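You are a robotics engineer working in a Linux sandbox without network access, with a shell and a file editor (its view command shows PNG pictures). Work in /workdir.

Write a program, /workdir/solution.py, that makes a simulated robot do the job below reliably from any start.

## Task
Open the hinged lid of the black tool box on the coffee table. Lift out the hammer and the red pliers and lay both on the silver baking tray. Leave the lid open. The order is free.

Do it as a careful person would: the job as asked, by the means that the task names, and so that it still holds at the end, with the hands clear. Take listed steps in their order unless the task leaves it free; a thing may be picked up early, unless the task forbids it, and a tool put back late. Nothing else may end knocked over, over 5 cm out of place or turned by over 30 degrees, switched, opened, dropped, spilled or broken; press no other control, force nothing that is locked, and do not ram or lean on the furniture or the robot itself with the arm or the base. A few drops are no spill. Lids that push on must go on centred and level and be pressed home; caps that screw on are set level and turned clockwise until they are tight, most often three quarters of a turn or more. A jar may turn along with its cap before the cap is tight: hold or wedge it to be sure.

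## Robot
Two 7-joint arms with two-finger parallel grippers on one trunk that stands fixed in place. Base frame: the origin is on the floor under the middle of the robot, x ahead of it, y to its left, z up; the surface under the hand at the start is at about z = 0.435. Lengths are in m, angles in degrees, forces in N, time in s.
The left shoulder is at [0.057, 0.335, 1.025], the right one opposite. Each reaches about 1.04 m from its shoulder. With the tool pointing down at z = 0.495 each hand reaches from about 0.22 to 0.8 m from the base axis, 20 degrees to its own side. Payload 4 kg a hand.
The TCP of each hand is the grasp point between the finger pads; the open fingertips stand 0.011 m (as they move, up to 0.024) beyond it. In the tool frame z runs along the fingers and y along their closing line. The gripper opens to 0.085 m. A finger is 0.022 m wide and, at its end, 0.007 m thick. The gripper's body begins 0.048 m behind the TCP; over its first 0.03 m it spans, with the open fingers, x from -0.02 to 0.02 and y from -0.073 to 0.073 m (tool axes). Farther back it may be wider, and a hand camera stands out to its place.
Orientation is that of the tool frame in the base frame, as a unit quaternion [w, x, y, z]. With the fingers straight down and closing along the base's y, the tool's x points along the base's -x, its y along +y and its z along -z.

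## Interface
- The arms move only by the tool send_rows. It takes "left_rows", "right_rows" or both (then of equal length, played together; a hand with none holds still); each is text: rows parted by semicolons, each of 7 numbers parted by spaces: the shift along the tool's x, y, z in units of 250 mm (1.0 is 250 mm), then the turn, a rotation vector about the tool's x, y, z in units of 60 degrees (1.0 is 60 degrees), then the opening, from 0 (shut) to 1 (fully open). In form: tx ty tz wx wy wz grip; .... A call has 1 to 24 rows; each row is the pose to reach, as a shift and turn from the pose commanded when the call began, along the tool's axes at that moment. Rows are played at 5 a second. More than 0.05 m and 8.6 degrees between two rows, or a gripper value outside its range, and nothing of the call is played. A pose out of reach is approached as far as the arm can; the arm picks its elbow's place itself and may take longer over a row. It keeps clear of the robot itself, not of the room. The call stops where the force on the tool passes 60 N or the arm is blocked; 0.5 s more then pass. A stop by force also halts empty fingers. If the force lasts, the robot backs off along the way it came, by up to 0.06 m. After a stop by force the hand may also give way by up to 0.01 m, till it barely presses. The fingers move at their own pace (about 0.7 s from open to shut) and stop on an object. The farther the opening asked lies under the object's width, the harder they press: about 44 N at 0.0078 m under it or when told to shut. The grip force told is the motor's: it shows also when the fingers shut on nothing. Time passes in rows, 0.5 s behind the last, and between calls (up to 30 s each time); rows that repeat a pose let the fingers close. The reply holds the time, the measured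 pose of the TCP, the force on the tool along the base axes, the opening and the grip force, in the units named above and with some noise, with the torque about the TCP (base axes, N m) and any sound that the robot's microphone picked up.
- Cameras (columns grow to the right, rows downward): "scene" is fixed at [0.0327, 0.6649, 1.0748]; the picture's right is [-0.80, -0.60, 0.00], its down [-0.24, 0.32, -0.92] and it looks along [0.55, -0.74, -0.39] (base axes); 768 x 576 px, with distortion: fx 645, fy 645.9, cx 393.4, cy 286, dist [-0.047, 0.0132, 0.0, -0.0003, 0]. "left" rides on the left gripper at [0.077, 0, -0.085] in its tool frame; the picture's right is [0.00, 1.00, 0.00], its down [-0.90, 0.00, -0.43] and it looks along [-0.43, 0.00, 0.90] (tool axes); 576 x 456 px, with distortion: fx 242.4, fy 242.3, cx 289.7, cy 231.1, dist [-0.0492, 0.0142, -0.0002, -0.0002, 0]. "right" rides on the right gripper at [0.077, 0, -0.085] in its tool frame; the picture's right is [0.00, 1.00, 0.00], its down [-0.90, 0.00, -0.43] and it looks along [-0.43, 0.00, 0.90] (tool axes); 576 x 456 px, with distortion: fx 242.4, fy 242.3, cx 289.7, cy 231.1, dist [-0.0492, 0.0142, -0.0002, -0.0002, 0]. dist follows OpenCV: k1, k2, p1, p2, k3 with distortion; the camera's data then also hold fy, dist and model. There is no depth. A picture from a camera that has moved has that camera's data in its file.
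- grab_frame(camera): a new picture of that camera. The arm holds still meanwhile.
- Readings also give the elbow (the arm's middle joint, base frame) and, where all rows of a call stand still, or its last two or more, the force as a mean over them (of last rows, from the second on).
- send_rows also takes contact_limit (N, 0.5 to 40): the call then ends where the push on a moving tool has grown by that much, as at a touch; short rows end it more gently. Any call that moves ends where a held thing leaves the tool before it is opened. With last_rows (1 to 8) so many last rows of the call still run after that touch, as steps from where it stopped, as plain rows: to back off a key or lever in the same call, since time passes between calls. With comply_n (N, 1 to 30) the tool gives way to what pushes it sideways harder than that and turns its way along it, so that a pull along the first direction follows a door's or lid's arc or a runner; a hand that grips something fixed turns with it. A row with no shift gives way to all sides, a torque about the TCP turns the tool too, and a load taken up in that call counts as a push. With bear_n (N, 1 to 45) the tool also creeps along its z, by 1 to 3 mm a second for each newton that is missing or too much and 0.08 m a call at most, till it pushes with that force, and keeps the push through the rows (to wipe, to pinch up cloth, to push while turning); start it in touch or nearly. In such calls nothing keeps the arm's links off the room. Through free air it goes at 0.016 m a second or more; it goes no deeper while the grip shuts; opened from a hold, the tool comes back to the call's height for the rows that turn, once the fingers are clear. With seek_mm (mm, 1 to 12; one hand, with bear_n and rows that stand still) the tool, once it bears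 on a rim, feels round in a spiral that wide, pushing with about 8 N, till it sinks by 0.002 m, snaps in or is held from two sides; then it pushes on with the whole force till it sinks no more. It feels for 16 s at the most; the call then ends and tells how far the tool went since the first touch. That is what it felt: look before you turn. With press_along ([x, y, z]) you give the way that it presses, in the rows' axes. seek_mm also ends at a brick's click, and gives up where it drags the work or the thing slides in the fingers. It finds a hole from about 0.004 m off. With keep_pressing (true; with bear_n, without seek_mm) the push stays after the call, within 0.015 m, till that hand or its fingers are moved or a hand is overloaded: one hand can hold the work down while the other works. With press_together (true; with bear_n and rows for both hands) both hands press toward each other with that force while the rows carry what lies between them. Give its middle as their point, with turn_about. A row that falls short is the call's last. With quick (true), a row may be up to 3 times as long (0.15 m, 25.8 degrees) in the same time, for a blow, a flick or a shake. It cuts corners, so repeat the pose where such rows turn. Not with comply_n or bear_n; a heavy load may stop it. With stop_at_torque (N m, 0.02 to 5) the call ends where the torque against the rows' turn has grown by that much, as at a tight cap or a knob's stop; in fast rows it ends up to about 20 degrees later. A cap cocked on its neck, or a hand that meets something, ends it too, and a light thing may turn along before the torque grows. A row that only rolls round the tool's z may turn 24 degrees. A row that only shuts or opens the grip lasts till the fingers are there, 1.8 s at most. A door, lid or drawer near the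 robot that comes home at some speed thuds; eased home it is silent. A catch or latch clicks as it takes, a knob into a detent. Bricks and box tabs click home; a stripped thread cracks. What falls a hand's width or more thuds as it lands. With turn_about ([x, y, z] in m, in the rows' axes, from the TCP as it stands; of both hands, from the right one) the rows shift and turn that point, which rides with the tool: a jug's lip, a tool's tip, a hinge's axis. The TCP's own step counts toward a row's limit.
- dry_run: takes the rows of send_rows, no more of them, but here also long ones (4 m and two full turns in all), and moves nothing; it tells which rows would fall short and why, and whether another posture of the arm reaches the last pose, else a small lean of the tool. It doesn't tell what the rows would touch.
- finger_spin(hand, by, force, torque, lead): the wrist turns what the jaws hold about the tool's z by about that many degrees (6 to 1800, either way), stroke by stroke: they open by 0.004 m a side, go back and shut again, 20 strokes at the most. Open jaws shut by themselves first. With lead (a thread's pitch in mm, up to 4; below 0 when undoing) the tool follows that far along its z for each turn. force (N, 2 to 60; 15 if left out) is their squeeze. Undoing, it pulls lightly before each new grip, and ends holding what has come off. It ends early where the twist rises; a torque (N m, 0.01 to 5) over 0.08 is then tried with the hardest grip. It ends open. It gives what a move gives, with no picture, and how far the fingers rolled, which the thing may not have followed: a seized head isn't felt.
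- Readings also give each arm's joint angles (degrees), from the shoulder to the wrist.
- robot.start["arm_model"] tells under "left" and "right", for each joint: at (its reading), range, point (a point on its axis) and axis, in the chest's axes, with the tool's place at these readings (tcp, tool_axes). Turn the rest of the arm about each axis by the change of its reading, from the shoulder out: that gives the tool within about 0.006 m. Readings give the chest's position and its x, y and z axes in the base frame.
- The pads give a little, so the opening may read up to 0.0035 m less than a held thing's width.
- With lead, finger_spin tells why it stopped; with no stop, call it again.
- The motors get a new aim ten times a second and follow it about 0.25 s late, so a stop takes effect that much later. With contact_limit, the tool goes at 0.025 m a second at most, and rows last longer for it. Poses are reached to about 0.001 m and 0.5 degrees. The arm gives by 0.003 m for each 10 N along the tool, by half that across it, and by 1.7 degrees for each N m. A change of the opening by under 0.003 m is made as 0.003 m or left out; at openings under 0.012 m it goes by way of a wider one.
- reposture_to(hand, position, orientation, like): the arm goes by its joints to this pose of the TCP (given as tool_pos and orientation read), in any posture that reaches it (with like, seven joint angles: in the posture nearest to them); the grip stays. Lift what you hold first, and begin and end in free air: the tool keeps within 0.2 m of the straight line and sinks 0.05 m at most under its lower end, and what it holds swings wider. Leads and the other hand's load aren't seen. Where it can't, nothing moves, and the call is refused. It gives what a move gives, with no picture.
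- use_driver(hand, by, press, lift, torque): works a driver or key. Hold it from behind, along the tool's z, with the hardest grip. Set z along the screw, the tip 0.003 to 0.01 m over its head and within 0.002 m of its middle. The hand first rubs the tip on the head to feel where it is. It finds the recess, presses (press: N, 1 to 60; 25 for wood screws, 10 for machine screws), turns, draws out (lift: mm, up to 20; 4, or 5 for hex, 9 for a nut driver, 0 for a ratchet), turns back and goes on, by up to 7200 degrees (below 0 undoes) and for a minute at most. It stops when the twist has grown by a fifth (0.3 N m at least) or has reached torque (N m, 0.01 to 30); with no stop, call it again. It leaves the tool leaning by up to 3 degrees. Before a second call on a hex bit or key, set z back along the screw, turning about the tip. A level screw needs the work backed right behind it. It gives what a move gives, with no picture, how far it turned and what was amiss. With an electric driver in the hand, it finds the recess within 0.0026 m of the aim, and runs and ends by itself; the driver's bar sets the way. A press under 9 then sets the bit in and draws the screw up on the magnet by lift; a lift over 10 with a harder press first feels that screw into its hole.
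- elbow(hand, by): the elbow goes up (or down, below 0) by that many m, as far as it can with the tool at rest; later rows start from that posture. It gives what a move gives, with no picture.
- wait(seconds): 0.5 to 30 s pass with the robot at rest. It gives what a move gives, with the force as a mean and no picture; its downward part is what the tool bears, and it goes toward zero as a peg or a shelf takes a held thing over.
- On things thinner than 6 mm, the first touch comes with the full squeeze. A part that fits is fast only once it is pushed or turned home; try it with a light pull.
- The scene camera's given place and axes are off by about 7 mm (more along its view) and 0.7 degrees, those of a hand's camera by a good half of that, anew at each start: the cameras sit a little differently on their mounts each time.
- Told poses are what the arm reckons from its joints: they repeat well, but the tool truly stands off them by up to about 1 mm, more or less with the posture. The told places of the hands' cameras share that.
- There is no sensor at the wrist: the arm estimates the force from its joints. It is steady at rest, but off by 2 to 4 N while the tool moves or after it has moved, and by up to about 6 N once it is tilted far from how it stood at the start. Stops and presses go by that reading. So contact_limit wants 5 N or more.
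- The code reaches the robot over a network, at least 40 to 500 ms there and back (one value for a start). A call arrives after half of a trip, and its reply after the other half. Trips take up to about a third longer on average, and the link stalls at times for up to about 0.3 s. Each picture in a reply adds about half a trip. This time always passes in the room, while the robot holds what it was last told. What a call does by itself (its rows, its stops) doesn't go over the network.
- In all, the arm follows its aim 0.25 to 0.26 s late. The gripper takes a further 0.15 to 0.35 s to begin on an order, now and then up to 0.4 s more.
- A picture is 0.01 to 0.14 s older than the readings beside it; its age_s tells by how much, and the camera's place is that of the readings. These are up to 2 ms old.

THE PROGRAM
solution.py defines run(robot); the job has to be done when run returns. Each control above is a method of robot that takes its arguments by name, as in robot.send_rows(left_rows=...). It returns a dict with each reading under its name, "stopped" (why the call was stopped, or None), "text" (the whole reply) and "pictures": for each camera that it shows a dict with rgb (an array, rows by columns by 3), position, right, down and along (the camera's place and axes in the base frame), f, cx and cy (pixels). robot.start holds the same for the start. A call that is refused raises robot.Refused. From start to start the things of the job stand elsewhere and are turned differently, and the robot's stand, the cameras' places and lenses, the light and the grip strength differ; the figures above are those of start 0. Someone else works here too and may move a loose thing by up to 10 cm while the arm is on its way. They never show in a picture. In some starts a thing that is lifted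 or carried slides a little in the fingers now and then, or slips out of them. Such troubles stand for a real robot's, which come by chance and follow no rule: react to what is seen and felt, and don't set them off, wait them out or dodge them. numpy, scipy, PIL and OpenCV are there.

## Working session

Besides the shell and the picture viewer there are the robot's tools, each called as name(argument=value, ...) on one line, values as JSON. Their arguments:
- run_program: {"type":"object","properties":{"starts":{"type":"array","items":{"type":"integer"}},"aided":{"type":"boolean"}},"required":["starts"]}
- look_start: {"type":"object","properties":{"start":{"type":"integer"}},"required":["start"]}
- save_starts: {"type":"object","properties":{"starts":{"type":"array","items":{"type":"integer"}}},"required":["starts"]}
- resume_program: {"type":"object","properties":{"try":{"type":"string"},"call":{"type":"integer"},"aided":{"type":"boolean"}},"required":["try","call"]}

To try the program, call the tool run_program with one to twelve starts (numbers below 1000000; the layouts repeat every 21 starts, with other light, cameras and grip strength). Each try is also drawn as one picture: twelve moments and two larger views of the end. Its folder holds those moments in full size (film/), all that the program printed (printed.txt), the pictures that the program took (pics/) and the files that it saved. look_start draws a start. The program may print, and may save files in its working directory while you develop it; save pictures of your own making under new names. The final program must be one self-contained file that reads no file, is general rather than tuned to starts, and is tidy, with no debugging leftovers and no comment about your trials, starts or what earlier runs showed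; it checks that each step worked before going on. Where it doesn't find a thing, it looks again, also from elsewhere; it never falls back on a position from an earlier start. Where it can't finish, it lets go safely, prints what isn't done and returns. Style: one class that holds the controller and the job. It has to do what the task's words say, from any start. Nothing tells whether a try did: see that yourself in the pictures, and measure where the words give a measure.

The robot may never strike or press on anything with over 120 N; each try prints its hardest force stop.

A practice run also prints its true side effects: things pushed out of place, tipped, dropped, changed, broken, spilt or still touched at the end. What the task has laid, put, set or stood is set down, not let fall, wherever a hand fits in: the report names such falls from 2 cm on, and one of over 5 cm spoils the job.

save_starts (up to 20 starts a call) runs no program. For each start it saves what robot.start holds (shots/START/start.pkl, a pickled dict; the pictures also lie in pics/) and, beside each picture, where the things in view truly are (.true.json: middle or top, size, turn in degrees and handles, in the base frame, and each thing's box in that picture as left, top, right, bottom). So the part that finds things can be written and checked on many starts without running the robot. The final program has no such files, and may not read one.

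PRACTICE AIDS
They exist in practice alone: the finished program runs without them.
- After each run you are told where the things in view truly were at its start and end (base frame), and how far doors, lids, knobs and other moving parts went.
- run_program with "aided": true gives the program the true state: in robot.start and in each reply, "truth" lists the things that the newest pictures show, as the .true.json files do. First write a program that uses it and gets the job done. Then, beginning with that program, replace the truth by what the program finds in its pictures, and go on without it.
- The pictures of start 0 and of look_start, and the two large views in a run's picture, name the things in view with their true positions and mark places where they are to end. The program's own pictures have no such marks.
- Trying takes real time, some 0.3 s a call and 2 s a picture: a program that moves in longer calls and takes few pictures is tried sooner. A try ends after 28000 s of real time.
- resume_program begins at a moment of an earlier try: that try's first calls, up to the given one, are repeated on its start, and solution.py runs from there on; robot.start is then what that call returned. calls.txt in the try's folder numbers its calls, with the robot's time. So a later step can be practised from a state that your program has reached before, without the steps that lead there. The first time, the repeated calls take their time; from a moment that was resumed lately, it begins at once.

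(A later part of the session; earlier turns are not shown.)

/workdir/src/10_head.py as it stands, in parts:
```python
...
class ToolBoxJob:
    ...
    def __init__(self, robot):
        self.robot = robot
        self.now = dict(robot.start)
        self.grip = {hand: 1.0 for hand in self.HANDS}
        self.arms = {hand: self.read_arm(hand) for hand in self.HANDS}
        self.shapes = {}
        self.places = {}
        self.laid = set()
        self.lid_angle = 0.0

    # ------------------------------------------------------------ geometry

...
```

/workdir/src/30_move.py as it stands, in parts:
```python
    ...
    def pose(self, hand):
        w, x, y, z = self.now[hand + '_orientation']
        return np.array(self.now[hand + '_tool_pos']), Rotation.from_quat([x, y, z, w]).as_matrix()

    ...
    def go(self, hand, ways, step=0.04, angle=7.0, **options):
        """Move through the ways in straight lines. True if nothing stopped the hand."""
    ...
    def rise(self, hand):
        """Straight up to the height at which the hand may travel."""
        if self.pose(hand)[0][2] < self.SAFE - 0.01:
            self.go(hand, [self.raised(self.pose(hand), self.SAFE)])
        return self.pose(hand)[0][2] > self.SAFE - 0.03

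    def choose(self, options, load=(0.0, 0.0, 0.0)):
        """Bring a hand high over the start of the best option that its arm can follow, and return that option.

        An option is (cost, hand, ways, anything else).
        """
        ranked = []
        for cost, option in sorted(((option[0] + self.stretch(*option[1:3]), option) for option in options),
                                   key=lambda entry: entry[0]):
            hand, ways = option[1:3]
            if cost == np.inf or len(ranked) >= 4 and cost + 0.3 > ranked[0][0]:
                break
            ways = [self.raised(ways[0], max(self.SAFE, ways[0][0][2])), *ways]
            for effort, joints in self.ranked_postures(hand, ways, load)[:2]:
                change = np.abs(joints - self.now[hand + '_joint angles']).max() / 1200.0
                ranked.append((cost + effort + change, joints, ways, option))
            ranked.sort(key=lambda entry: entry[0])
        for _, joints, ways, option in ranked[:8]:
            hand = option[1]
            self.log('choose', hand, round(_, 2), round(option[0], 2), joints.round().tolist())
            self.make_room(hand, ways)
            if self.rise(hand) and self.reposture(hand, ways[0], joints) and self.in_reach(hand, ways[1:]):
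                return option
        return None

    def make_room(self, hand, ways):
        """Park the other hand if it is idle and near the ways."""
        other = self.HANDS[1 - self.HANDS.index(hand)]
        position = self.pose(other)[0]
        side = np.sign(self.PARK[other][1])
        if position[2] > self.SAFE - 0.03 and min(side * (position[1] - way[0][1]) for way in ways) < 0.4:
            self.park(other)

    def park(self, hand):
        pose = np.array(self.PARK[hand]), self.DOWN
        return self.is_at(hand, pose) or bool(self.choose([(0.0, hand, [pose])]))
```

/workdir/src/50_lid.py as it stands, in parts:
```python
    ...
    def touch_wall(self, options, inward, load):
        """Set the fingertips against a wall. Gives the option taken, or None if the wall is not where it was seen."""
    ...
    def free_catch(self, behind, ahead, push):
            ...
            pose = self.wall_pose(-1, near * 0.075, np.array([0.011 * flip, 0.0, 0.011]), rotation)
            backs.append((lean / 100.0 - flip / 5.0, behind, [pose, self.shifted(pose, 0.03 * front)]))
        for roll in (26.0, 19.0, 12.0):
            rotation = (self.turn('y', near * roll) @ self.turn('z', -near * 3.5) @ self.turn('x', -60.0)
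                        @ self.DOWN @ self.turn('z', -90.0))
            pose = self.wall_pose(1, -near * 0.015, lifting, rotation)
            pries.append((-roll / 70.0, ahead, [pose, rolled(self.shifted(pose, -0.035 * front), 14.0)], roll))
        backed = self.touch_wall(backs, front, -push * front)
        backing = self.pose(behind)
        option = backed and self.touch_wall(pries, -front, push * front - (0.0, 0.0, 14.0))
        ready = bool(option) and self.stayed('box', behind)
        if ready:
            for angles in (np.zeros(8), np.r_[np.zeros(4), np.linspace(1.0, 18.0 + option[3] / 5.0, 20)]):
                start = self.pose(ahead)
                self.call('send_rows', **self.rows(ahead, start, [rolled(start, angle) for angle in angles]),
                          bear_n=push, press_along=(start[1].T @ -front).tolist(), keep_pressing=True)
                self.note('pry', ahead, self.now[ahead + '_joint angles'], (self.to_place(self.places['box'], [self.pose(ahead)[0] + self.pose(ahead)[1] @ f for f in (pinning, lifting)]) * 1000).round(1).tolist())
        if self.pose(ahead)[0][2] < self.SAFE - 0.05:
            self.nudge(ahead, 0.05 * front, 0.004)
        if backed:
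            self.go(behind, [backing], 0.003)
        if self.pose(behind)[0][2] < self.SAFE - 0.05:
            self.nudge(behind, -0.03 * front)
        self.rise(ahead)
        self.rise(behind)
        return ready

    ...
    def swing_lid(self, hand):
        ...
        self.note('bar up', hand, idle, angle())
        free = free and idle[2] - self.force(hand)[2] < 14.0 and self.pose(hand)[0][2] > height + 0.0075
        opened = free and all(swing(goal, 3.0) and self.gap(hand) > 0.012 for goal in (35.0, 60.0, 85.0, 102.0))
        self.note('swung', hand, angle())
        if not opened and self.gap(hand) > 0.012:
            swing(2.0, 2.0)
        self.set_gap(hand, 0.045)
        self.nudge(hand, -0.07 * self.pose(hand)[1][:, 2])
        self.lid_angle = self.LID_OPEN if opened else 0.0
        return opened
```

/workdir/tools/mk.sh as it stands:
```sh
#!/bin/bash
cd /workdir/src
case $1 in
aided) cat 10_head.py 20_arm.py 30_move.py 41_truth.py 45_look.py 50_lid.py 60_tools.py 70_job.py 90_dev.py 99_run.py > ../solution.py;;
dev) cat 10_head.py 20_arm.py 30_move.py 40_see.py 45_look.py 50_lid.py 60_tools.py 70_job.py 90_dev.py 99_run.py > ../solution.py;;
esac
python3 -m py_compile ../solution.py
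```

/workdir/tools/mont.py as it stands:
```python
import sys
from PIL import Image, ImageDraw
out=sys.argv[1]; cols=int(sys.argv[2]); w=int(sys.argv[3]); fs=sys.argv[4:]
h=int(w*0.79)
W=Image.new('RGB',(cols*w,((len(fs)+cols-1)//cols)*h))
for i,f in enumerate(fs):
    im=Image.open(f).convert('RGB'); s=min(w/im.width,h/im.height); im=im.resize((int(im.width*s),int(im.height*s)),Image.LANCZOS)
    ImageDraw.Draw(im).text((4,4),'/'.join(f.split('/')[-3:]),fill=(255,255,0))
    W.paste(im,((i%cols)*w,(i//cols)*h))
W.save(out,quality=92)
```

View /workdir/runs/029_start118/film.png

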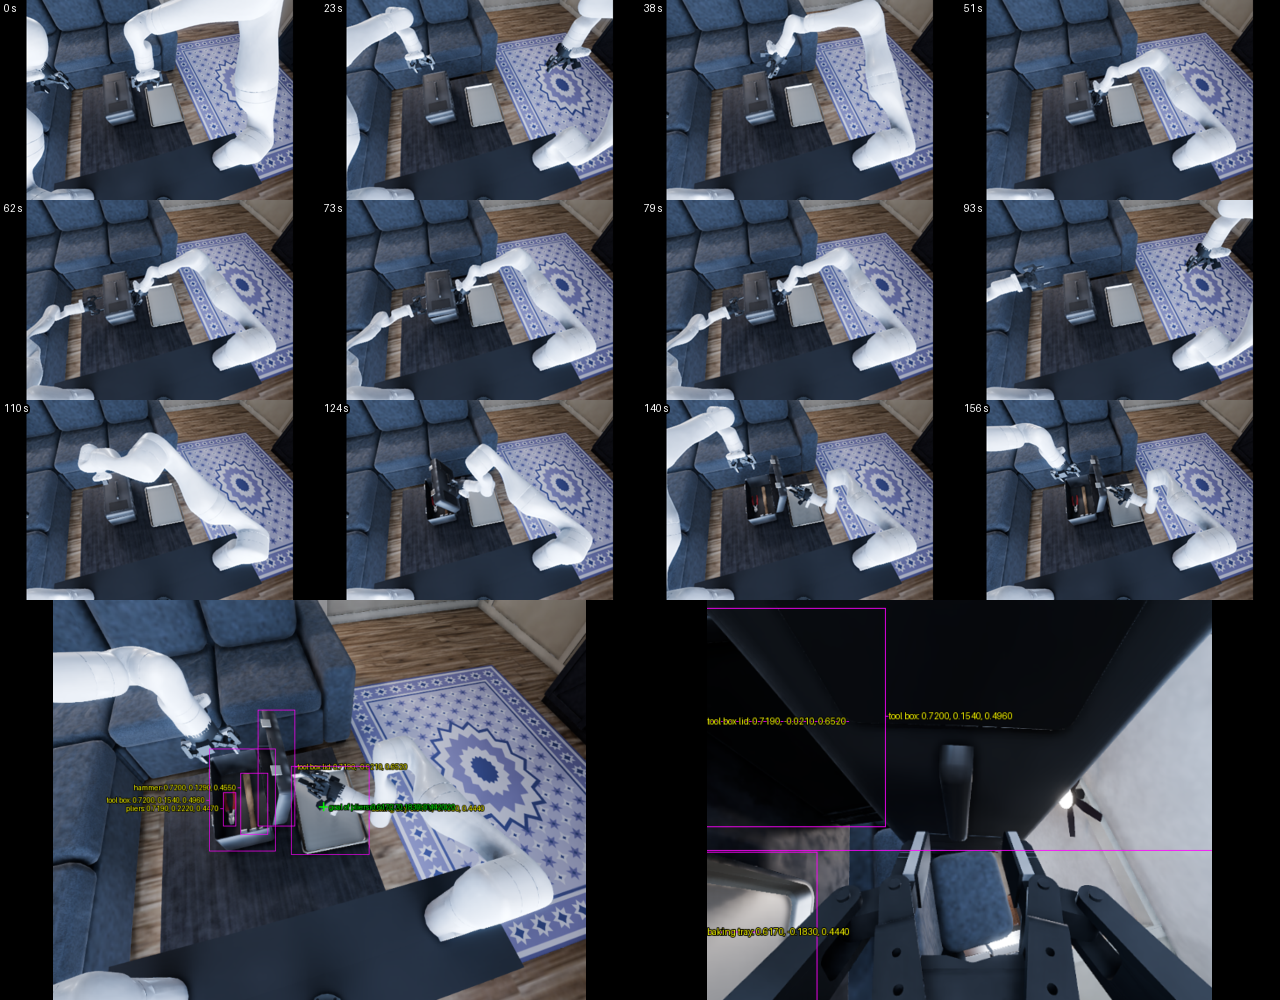

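View /workdir/runs/028_start120/film.png

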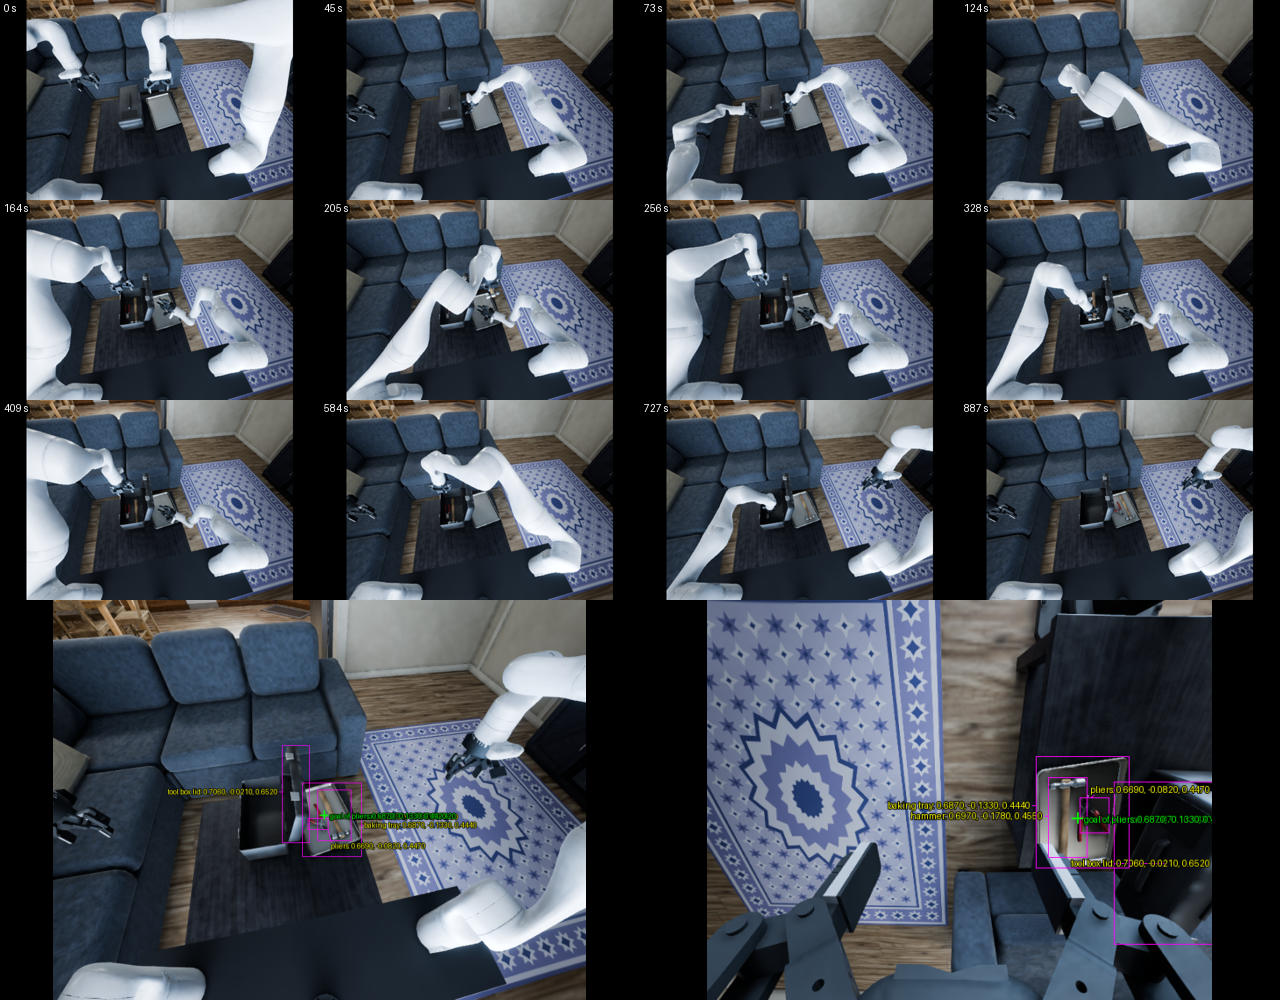

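```bash
cd /workdir && tail -42 runs/028_start106/printed.txt | cut -c1-200; ls runs/028_start106/pics | grep png | tail -14
```

```text
choose left 2.79 2.26 [13.0, 44.0, -30.0, 85.0, 45.0, 62.0, 131.0]
spot pliers [ 0.5747  0.168  -2.    ] (1, [0.437, 0.456])
stayed pliers [0. 0. 0.]
at pliers 282.2 left [0.5779, 0.1422, 0.4686] F [-1.3, 1.3, 6.4] T [-0.22, -0.01, 0.03] gap 0.0279 [ 0.0005 -0.0022 -0.0005] 
spot pliers [ 0.5747  0.168  -2.    ] (1, [0.437, 0.456])
stayed pliers [0. 0. 0.]
shut 283.9 left [0.5793, 0.1458, 0.4685] F [-0.1, 3.8, 6.7] T [0.05, -0.22, 0.04] gap 0.016 31.5 
spot box [ 0.574  0.109 -2.   ] 105.0
stayed box [0. 0. 0.]
down 292.8 left [0.5783, 0.1077, 0.4684] F [-1.5, 1.0, 1.8] T [-0.03, -0.38, 0.05] gap 0.016 [ 0.0009  0.0003 -0.0007] stopped in row 10 (left hand): the force on the tool changed by as muc
carried 294.1 left [0.5787, 0.1074, 0.4689] F [-1.2, 0.5, 2.4] T [0.0, -0.37, 0.05] gap 0.0283 True 
choose left 0.03 0.01 [7.0, 44.0, -30.0, 81.0, 23.0, 61.0, 138.0]
spot box [ 0.574  0.109 -2.   ] 105.0
spot pliers [ 0.5737  0.129  -2.    ] (1, [0.437, 0.456])
choose left 1.57 1.5 [6.0, 42.0, -30.0, 87.0, 30.0, 50.0, 143.0]
spot pliers [ 0.5737  0.129  -2.    ] (1, [0.437, 0.456])
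stayed pliers [0. 0. 0.]
at pliers 320.9 left [0.5769, 0.1116, 0.4721] F [-0.7, 0.5, 3.4] T [0.09, -0.17, 0.16] gap 0.0283 [-0.0005 -0.0002  0.0078] stopped in row 3 (left hand): the force on the tool changed by as much
spot pliers [  0.6126   0.0987 -22.    ] (2, [0.437, 0.457])
stayed pliers [  0.0389  -0.0304 -20.    ]
shut 320.9 left [0.5769, 0.1116, 0.4721] F [-0.7, 0.5, 3.4] T [0.09, -0.17, 0.16] gap 0.0283 0.0 
choose left 0.02 0.01 [7.0, 44.0, -30.0, 81.0, 23.0, 61.0, 138.0]
spot box [ 0.574  0.109 -2.   ] 105.0
spot pliers [  0.6126   0.0987 -22.    ] (1, [0.437, 0.456])
choose left 1.95 1.8 [6.0, 42.0, -30.0, 88.0, -150.0, -40.0, -18.0]
spot pliers [  0.6126   0.0987 -22.    ] (1, [0.437, 0.456])
stayed pliers [0. 0. 0.]
at pliers 356.8 left [0.6075, 0.0829, 0.4651] F [-1.9, 0.8, -0.6] T [-0.14, -0.38, 0.19] gap 0.0275 [0.0001 0.0001 0.0001] stopped in row 6 (left hand): the force on the tool changed by as much
spot pliers [  0.6126   0.0987 -22.    ] (1, [0.437, 0.456])
stayed pliers [0. 0. 0.]
shut 358.3 left [0.6077, 0.0829, 0.4656] F [-1.9, 0.9, 0.5] T [-0.15, -0.43, 0.18] gap 0.0172 30.6 
spot tray [ 0.384 -0.149 -2.   ] (0, [0.435, 0.453])
stayed tray [0. 0. 0.]
down 383.4 left [0.317, -0.1184, 0.4661] F [0.0, 0.4, -0.7] T [-0.05, -0.13, 0.18] gap 0.0172 [ 0.0009 -0.0001  0.0011] stopped in row 9 (left hand): the force on the tool changed by as much
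carried 384.8 left [0.317, -0.1192, 0.4667] F [-0.1, -0.6, 1.1] T [0.02, -0.24, 0.06] gap 0.0279 True 
choose left 0.11 0.04 [36.0, 52.0, -45.0, 74.0, -144.0, -69.0, -83.0]
spot tray [ 0.384 -0.149 -2.   ] (0, [0.435, 0.453])
spot hammer [ 0.364 -0.181  4.   ] (32, [0.432, 0.629])
spot pliers [ 0.3178 -0.1    -1.    ] (1, [0.437, 0.456])
choose left 0.24 0.0 [-73.0, 39.0, -75.0, 99.0, -141.0, -73.0, -11.0]
choose right 0.21 0.0 [-20.0, 18.0, 10.0, 101.0, -4.0, 61.0, -148.0]
Done.
106_left.png
120_left.png
125_left.png
131_left.png
135_left.png
140_left.png
151_left.png
156_left.png
161_left.png
168_left.png
174_left.png
178_left.png
186_left.png
198_left.png
```

```bash
cd /workdir && python3 tools/mont.py out/a.png 2 640 runs/028_start106/pics/178_left.png runs/028_start106/pics/186_left.png runs/028_start106/pics/198_left.png runs/028_start106/pics/120_left.png; sed -n 176,205p runs/028_start106/calls.txt; head -40 runs/028_start106/printed.txt | tail -22 | cut -c1-200
```

```text
choose left 0.23 0.06 [7.0, 44.0, -30.0, 82.0, 23.0, 61.0, 138.0]
choose right 0.25 0.0 [-73.0, 39.0, -75.0, 99.0, -141.0, -73.0, -11.0]
spot box [ 0.574  0.111 -2.   ] 0.0
choose right 0.56 0.06 [27.0, 56.0, -45.0, 65.0, -130.0, -67.0, -75.0]
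choose left 0.29 0.0 [-73.0, 39.0, -75.0, 99.0, -141.0, -73.0, -11.0]
spot box [ 0.574  0.111 -2.   ] 0.0
stayed box [0. 0. 0.]
spot box [ 0.574  0.111 -2.   ] 0.0
stayed box [0. 0. 0.]
bar 149.7 right [0.5439, 0.108, 0.6463] F [2.4, 0.3, 1.7] T [0.09, 0.15, -0.13] gap 0.0221 
bar up 151.8 right [0.5436, 0.0982, 0.6566] F [4.2, 1.9, -2.3] T [-0.11, 0.33, 0.09] gap 0.0221 [2.4 0.3 1.7] 8.644263233256357 
swung 161.2 right [0.5357, -0.098, 0.6472] F [0.0, 3.6, -8.5] T [0.01, -0.65, 0.27] gap 0.0221 101.90954119790543 
choose left 0.36 0.22 [7.0, 44.0, -30.0, 81.0, 23.0, 61.0, 138.0]
spot box [ 0.574  0.109 -2.   ] 105.0
choose left 0.0 0.0 [7.0, 44.0, -30.0, 81.0, 23.0, 61.0, 138.0]
spot box [ 0.574  0.109 -2.   ] 105.0
spot pliers [ 0.5747  0.168  -2.    ] (1, [0.437, 0.456])
spot hammer [ 0.573  0.084 -2.   ] (0, [0.439, 0.47])
choose left 1.01 0.8 [7.0, 32.0, -30.0, 107.0, 22.0, 35.0, -47.0]
spot hammer [ 0.573  0.084 -2.   ] (0, [0.439, 0.47])
stayed hammer [0. 0. 0.]
at hammer 204.3 left [0.4739, 0.0909, 0.4657] F [-1.0, 0.2, 2.3] T [0.02, -0.23, 0.2] gap 0.0483 [-0.0009  0.0005 -0.0003] stopped in row 6 (left hand): the force on the tool changed by as much
```

View /workdir/out/a.png

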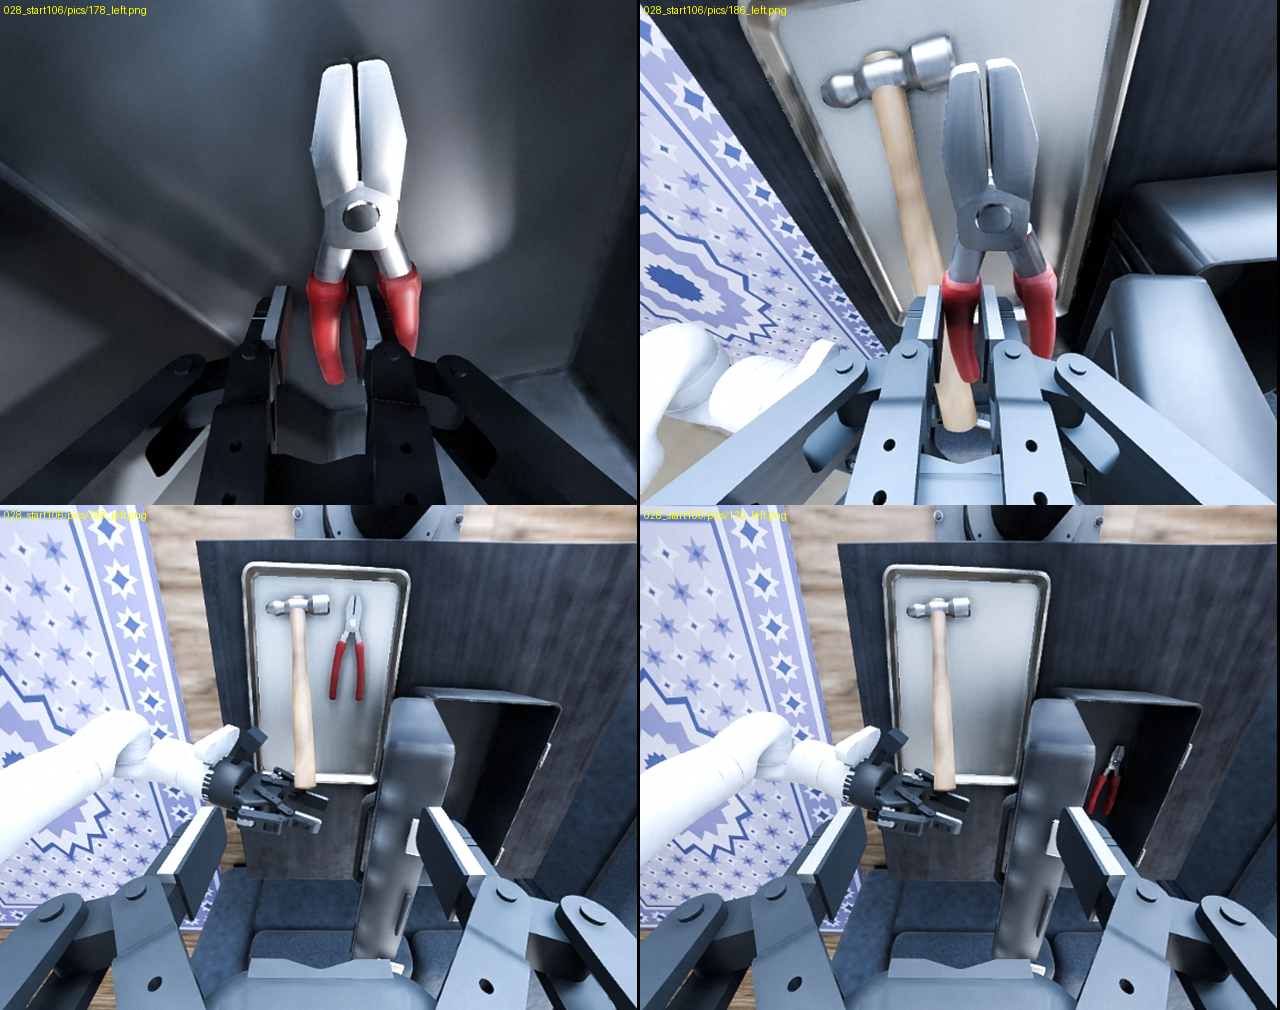

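```bash
cd /workdir && python3 - <<'EOF'
s=open('src/30_move.py').read()
old=s[s.index("    def make_room"):s.index("    def park")]
new='''    def make_room(self, hand, ways):
        """Unless the other hand backs the box, raise it, and park it if it is near the ways."""
        other = self.HANDS[1 - self.HANDS.index(hand)]
        side = np.sign(self.PARK[other][1])
        if other != self.backing and self.rise(other):
            if min(side * (self.pose(other)[0][1] - way[0][1]) for way in ways) < 0.4:
                self.park(other)

'''
s=s.replace(old,new)
open('src/30_move.py','w').write(s)
s=open('src/10_head.py').read()
s=s.replace("        self.lid_angle = 0.0\n","        self.lid_angle = 0.0\n        self.backing = None\n")
open('src/10_head.py','w').write(s)
s=open('src/50_lid.py').read()
s=s.replace("""        backing = self.pose(behind)
        option = backed and self.touch_wall(pries, -front, push * front - (0.0, 0.0, 14.0))
""","""        self.backing, rest = behind, self.pose(behind)
        option = backed and self.touch_wall(pries, -front, push * front - (0.0, 0.0, 14.0))
        self.backing = None
""").replace("self.go(behind, [backing], 0.003)","self.go(behind, [rest], 0.003)")
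s=s.replace("""        self.lid_angle = self.LID_OPEN if opened else 0.0
        return opened""","""        self.rise(hand)
        self.lid_angle = self.LID_OPEN if opened else 0.0
        return opened""")
open('src/50_lid.py','w').write(s)
EOF
tools/mk.sh aided
```

```text
(no output)
```

run_program(starts=[129,131,134,136,137,138,142,143,145,139,141,127], aided=true)

```text
start 129: the program ran to its end; ended at 422 s after 176 calls; force stops 0; side effects: none; picture: runs/030_start129/film.png
truly, at the start (base frame, m): tool box lid middle [0.572, 0.111, 0.602], turned to -0.0 degrees (shut 0.0, open 105.0); baking tray middle [0.398, -0.204, 0.444], turned 4.0 degrees
truly, at the end (base frame, m): tool box lid middle [0.569, -0.067, 0.652], turned to 105.0 degrees (shut 0.0, open 105.0); hammer middle [0.402, -0.248, 0.455], turned -176.0 degrees; baking tray middle [0.398, -0.204, 0.444], turned 4.0 degrees; pliers middle [0.384, -0.134, 0.447], turned -150.0 degrees
truly, parts that move: tool box lid turns from 0 (shut) to 105 (open) degrees: -0 at the start, -0 to 105 on the way, 105 at the end
Done.

start 131: the program ran to its end; ended at 395 s after 160 calls; force stops 0; side effects: none; picture: runs/030_start131/film.png
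truly, at the start (base frame, m): tool box lid middle [0.672, 0.061, 0.602], turned to -0.0 degrees (shut 0.0, open 105.0); baking tray middle [0.635, -0.267, 0.444], turned 172.0 degrees
truly, at the end (base frame, m): tool box lid middle [0.673, -0.121, 0.652], turned to 105.0 degrees (shut 0.0, open 105.0); hammer middle [0.627, -0.313, 0.455], turned 171.0 degrees; baking tray middle [0.635, -0.267, 0.444], turned 172.0 degrees; pliers middle [0.675, -0.234, 0.447], turned 172.0 degrees
truly, parts that move: tool box lid turns from 0 (shut) to 105 (open) degrees: -0 at the start, -0 to 105 on the way, 105 at the end
Done.

start 134: the program ran to its end; ended at 408 s after 160 calls; force stops 0; side effects: none; picture: runs/030_start134/film.png
truly, at the start (base frame, m): tool box lid middle [0.678, 0.061, 0.602], turned to -0.0 degrees (shut 0.0, open 105.0); baking tray middle [0.584, -0.257, 0.444], turned 3.0 degrees
truly, at the end (base frame, m): tool box lid middle [0.678, -0.118, 0.652], turned to 105.0 degrees (shut 0.0, open 105.0); hammer middle [0.585, -0.302, 0.455], turned -177.0 degrees; baking tray middle [0.584, -0.257, 0.444], turned 3.0 degrees; pliers middle [0.582, -0.205, 0.447], turned -177.0 degrees
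truly, parts that move: tool box lid turns from 0 (shut) to 105 (open) degrees: -0 at the start, -0 to 105 on the way, 105 at the end
Done.

start 136: the program ran to its end; ended at 352 s after 154 calls; force stops 0; side effects: none; picture: runs/030_start136/film.png
truly, at the start (base frame, m): tool box lid middle [0.433, 0.061, 0.602], turned to -0.0 degrees (shut 0.0, open 105.0); baking tray middle [0.421, -0.227, 0.444], turned -1.0 degrees
truly, at the end (base frame, m): tool box lid middle [0.43, -0.118, 0.652], turned to 105.0 degrees (shut 0.0, open 105.0); hammer middle [0.419, -0.271, 0.455], turned 179.0 degrees; baking tray middle [0.421, -0.227, 0.444], turned -1.0 degrees; pliers middle [0.421, -0.19, 0.447], turned -180.0 degrees
truly, parts that move: tool box lid turns from 0 (shut) to 105 (open) degrees: -0 at the start, -0 to 105 on the way, 105 at the end
Done.

start 137: the program ran to its end; ended at 412 s after 161 calls; force stops 0; side effects: none; picture: runs/030_start137/film.png
truly, at the start (base frame, m): tool box lid middle [0.57, 0.161, 0.602], turned to -0.0 degrees (shut 0.0, open 105.0); baking tray middle [0.525, -0.232, 0.444], turned 177.0 degrees
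truly, at the end (base frame, m): tool box lid middle [0.565, -0.017, 0.652], turned to 105.0 degrees (shut 0.0, open 105.0); hammer middle [0.524, -0.202, 0.455], turned 177.0 degrees; baking tray middle [0.525, -0.232, 0.444], turned 177.0 degrees; pliers middle [0.523, -0.285, 0.447], turned 177.0 degrees
truly, parts that move: tool box lid turns from 0 (shut) to 105 (open) degrees: -0 at the start, -0 to 105 on the way, 105 at the end
Done.

start 138: the program ran to its end; ended at 446 s after 161 calls; force stops 0; side effects: none; picture: runs/030_start138/film.png
truly, at the start (base frame, m): tool box lid middle [0.613, 0.111, 0.602], turned to -0.0 degrees (shut 0.0, open 105.0); baking tray middle [0.639, -0.204, 0.444], turned -177.0 degrees
truly, at the end (base frame, m): tool box lid middle [0.612, -0.067, 0.652], turned to 105.0 degrees (shut 0.0, open 105.0); hammer middle [0.642, -0.247, 0.455], turned -177.0 degrees; baking tray middle [0.639, -0.204, 0.444], turned -177.0 degrees; pliers middle [0.635, -0.151, 0.447], turned -176.0 degrees
truly, parts that move: tool box lid turns from 0 (shut) to 105 (open) degrees: -0 at the start, -0 to 105 on the way, 105 at the end
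Done.

start 142: the program ran to its end; ended at 379 s after 154 calls; force stops 0; side effects: none; picture: runs/030_start142/film.png
truly, at the start (base frame, m): tool box lid middle [0.52, 0.073, 0.602], turned to -0.0 degrees (shut 0.0, open 105.0); baking tray middle [0.52, -0.238, 0.444], turned -180.0 degrees
truly, at the end (base frame, m): tool box lid middle [0.52, -0.106, 0.652], turned to 105.0 degrees (shut 0.0, open 105.0); hammer middle [0.519, -0.281, 0.455], turned 180.0 degrees; baking tray middle [0.52, -0.238, 0.444], turned -180.0 degrees; pliers middle [0.554, -0.2, 0.447], turned 180.0 degrees
truly, parts that move: tool box lid turns from 0 (shut) to 105 (open) degrees: -0 at the start, -0 to 105 on the way, 105 at the end
Done.

start 143: the program ran to its end; ended at 610 s after 220 calls; force stops 0; side effects: none; picture: runs/030_start143/film.png
truly, at the start (base frame, m): tool box lid middle [0.581, 0.161, 0.602], turned to -0.0 degrees (shut 0.0, open 105.0); baking tray middle [0.604, -0.167, 0.444], turned 166.0 degrees
truly, at the end (base frame, m): tool box lid middle [0.581, -0.017, 0.652], turned to 105.0 degrees (shut 0.0, open 105.0); hammer middle [0.594, -0.21, 0.455], turned 166.0 degrees; baking tray middle [0.604, -0.167, 0.444], turned 166.0 degrees; pliers middle [0.645, -0.117, 0.447], turned 174.0 degrees
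truly, parts that move: tool box lid turns from 0 (shut) to 105 (open) degrees: -0 at the start, -0 to 105 on the way, 105 at the end
Done.

start 145: the program ran to its end; ended at 386 s after 160 calls; force stops 0; side effects: none; picture: runs/030_start145/film.png
truly, at the start (base frame, m): tool box lid middle [0.674, 0.061, 0.602], turned to -0.0 degrees (shut 0.0, open 105.0); baking tray middle [0.657, -0.27, 0.444], turned -12.0 degrees
truly, at the end (base frame, m): tool box lid middle [0.67, -0.118, 0.652], turned to 105.0 degrees (shut 0.0, open 105.0); hammer middle [0.648, -0.312, 0.455], turned 168.0 degrees; baking tray middle [0.657, -0.27, 0.444], turned -12.0 degrees; pliers middle [0.698, -0.24, 0.447], turned 168.0 degrees
truly, parts that move: tool box lid turns from 0 (shut) to 105 (open) degrees: -0 at the start, -0 to 105 on the way, 105 at the end
Done.

start 139: the program ran to its end; ended at 395 s after 160 calls; force stops 0; side effects: none; picture: runs/030_start139/film.png
truly, at the start (base frame, m): tool box lid middle [0.718, 0.161, 0.602], turned to -0.0 degrees (shut 0.0, open 105.0); baking tray middle [0.617, -0.183, 0.444], turned 177.0 degrees
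truly, at the end (base frame, m): tool box lid middle [0.722, -0.024, 0.652], turned to 105.0 degrees (shut 0.0, open 105.0); hammer middle [0.616, -0.211, 0.455], turned 177.0 degrees; baking tray middle [0.617, -0.183, 0.444], turned 177.0 degrees; pliers middle [0.584, -0.111, 0.447], turned 177.0 degrees
truly, parts that move: tool box lid turns from 0 (shut) to 105 (open) degrees: -0 at the start, -0 to 105 on the way, 105 at the end
Done.

start 141: the program ran to its end; ended at 652 s after 223 calls; force stops 0; side effects: none; picture: runs/030_start141/film.png
truly, at the start (base frame, m): tool box lid middle [0.706, 0.161, 0.602], turned to -0.0 degrees (shut 0.0, open 105.0); baking tray middle [0.662, -0.143, 0.444], turned -173.0 degrees
truly, at the end (base frame, m): tool box lid middle [0.707, -0.02, 0.652], turned to 105.0 degrees (shut 0.0, open 105.0); hammer middle [0.662, -0.171, 0.455], turned -173.0 degrees; baking tray middle [0.662, -0.143, 0.444], turned -173.0 degrees; pliers middle [0.613, -0.096, 0.449], turned -175.0 degrees
truly, parts that move: tool box lid turns from 0 (shut) to 105 (open) degrees: -0 at the start, -0 to 105 on the way, 105 at the end
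Done.

start 127: the program ran to its end; ended at 385 s after 154 calls; force stops 0; side effects: none; picture: runs/030_start127/film.png
truly, at the start (base frame, m): tool box lid middle [0.572, 0.111, 0.602], turned to -0.0 degrees (shut 0.0, open 105.0); baking tray middle [0.384, -0.149, 0.444], turned -2.0 degrees
truly, at the end (base frame, m): tool box lid middle [0.571, -0.07, 0.652], turned to 105.0 degrees (shut 0.0, open 105.0); hammer middle [0.381, -0.193, 0.455], turned 178.0 degrees; baking tray middle [0.384, -0.149, 0.444], turned -2.0 degrees; pliers middle [0.318, -0.078, 0.447], turned 179.0 degrees
truly, parts that move: tool box lid turns from 0 (shut) to 105 (open) degrees: -0 at the start, -0 to 105 on the way, 105 at the end
Done.
```

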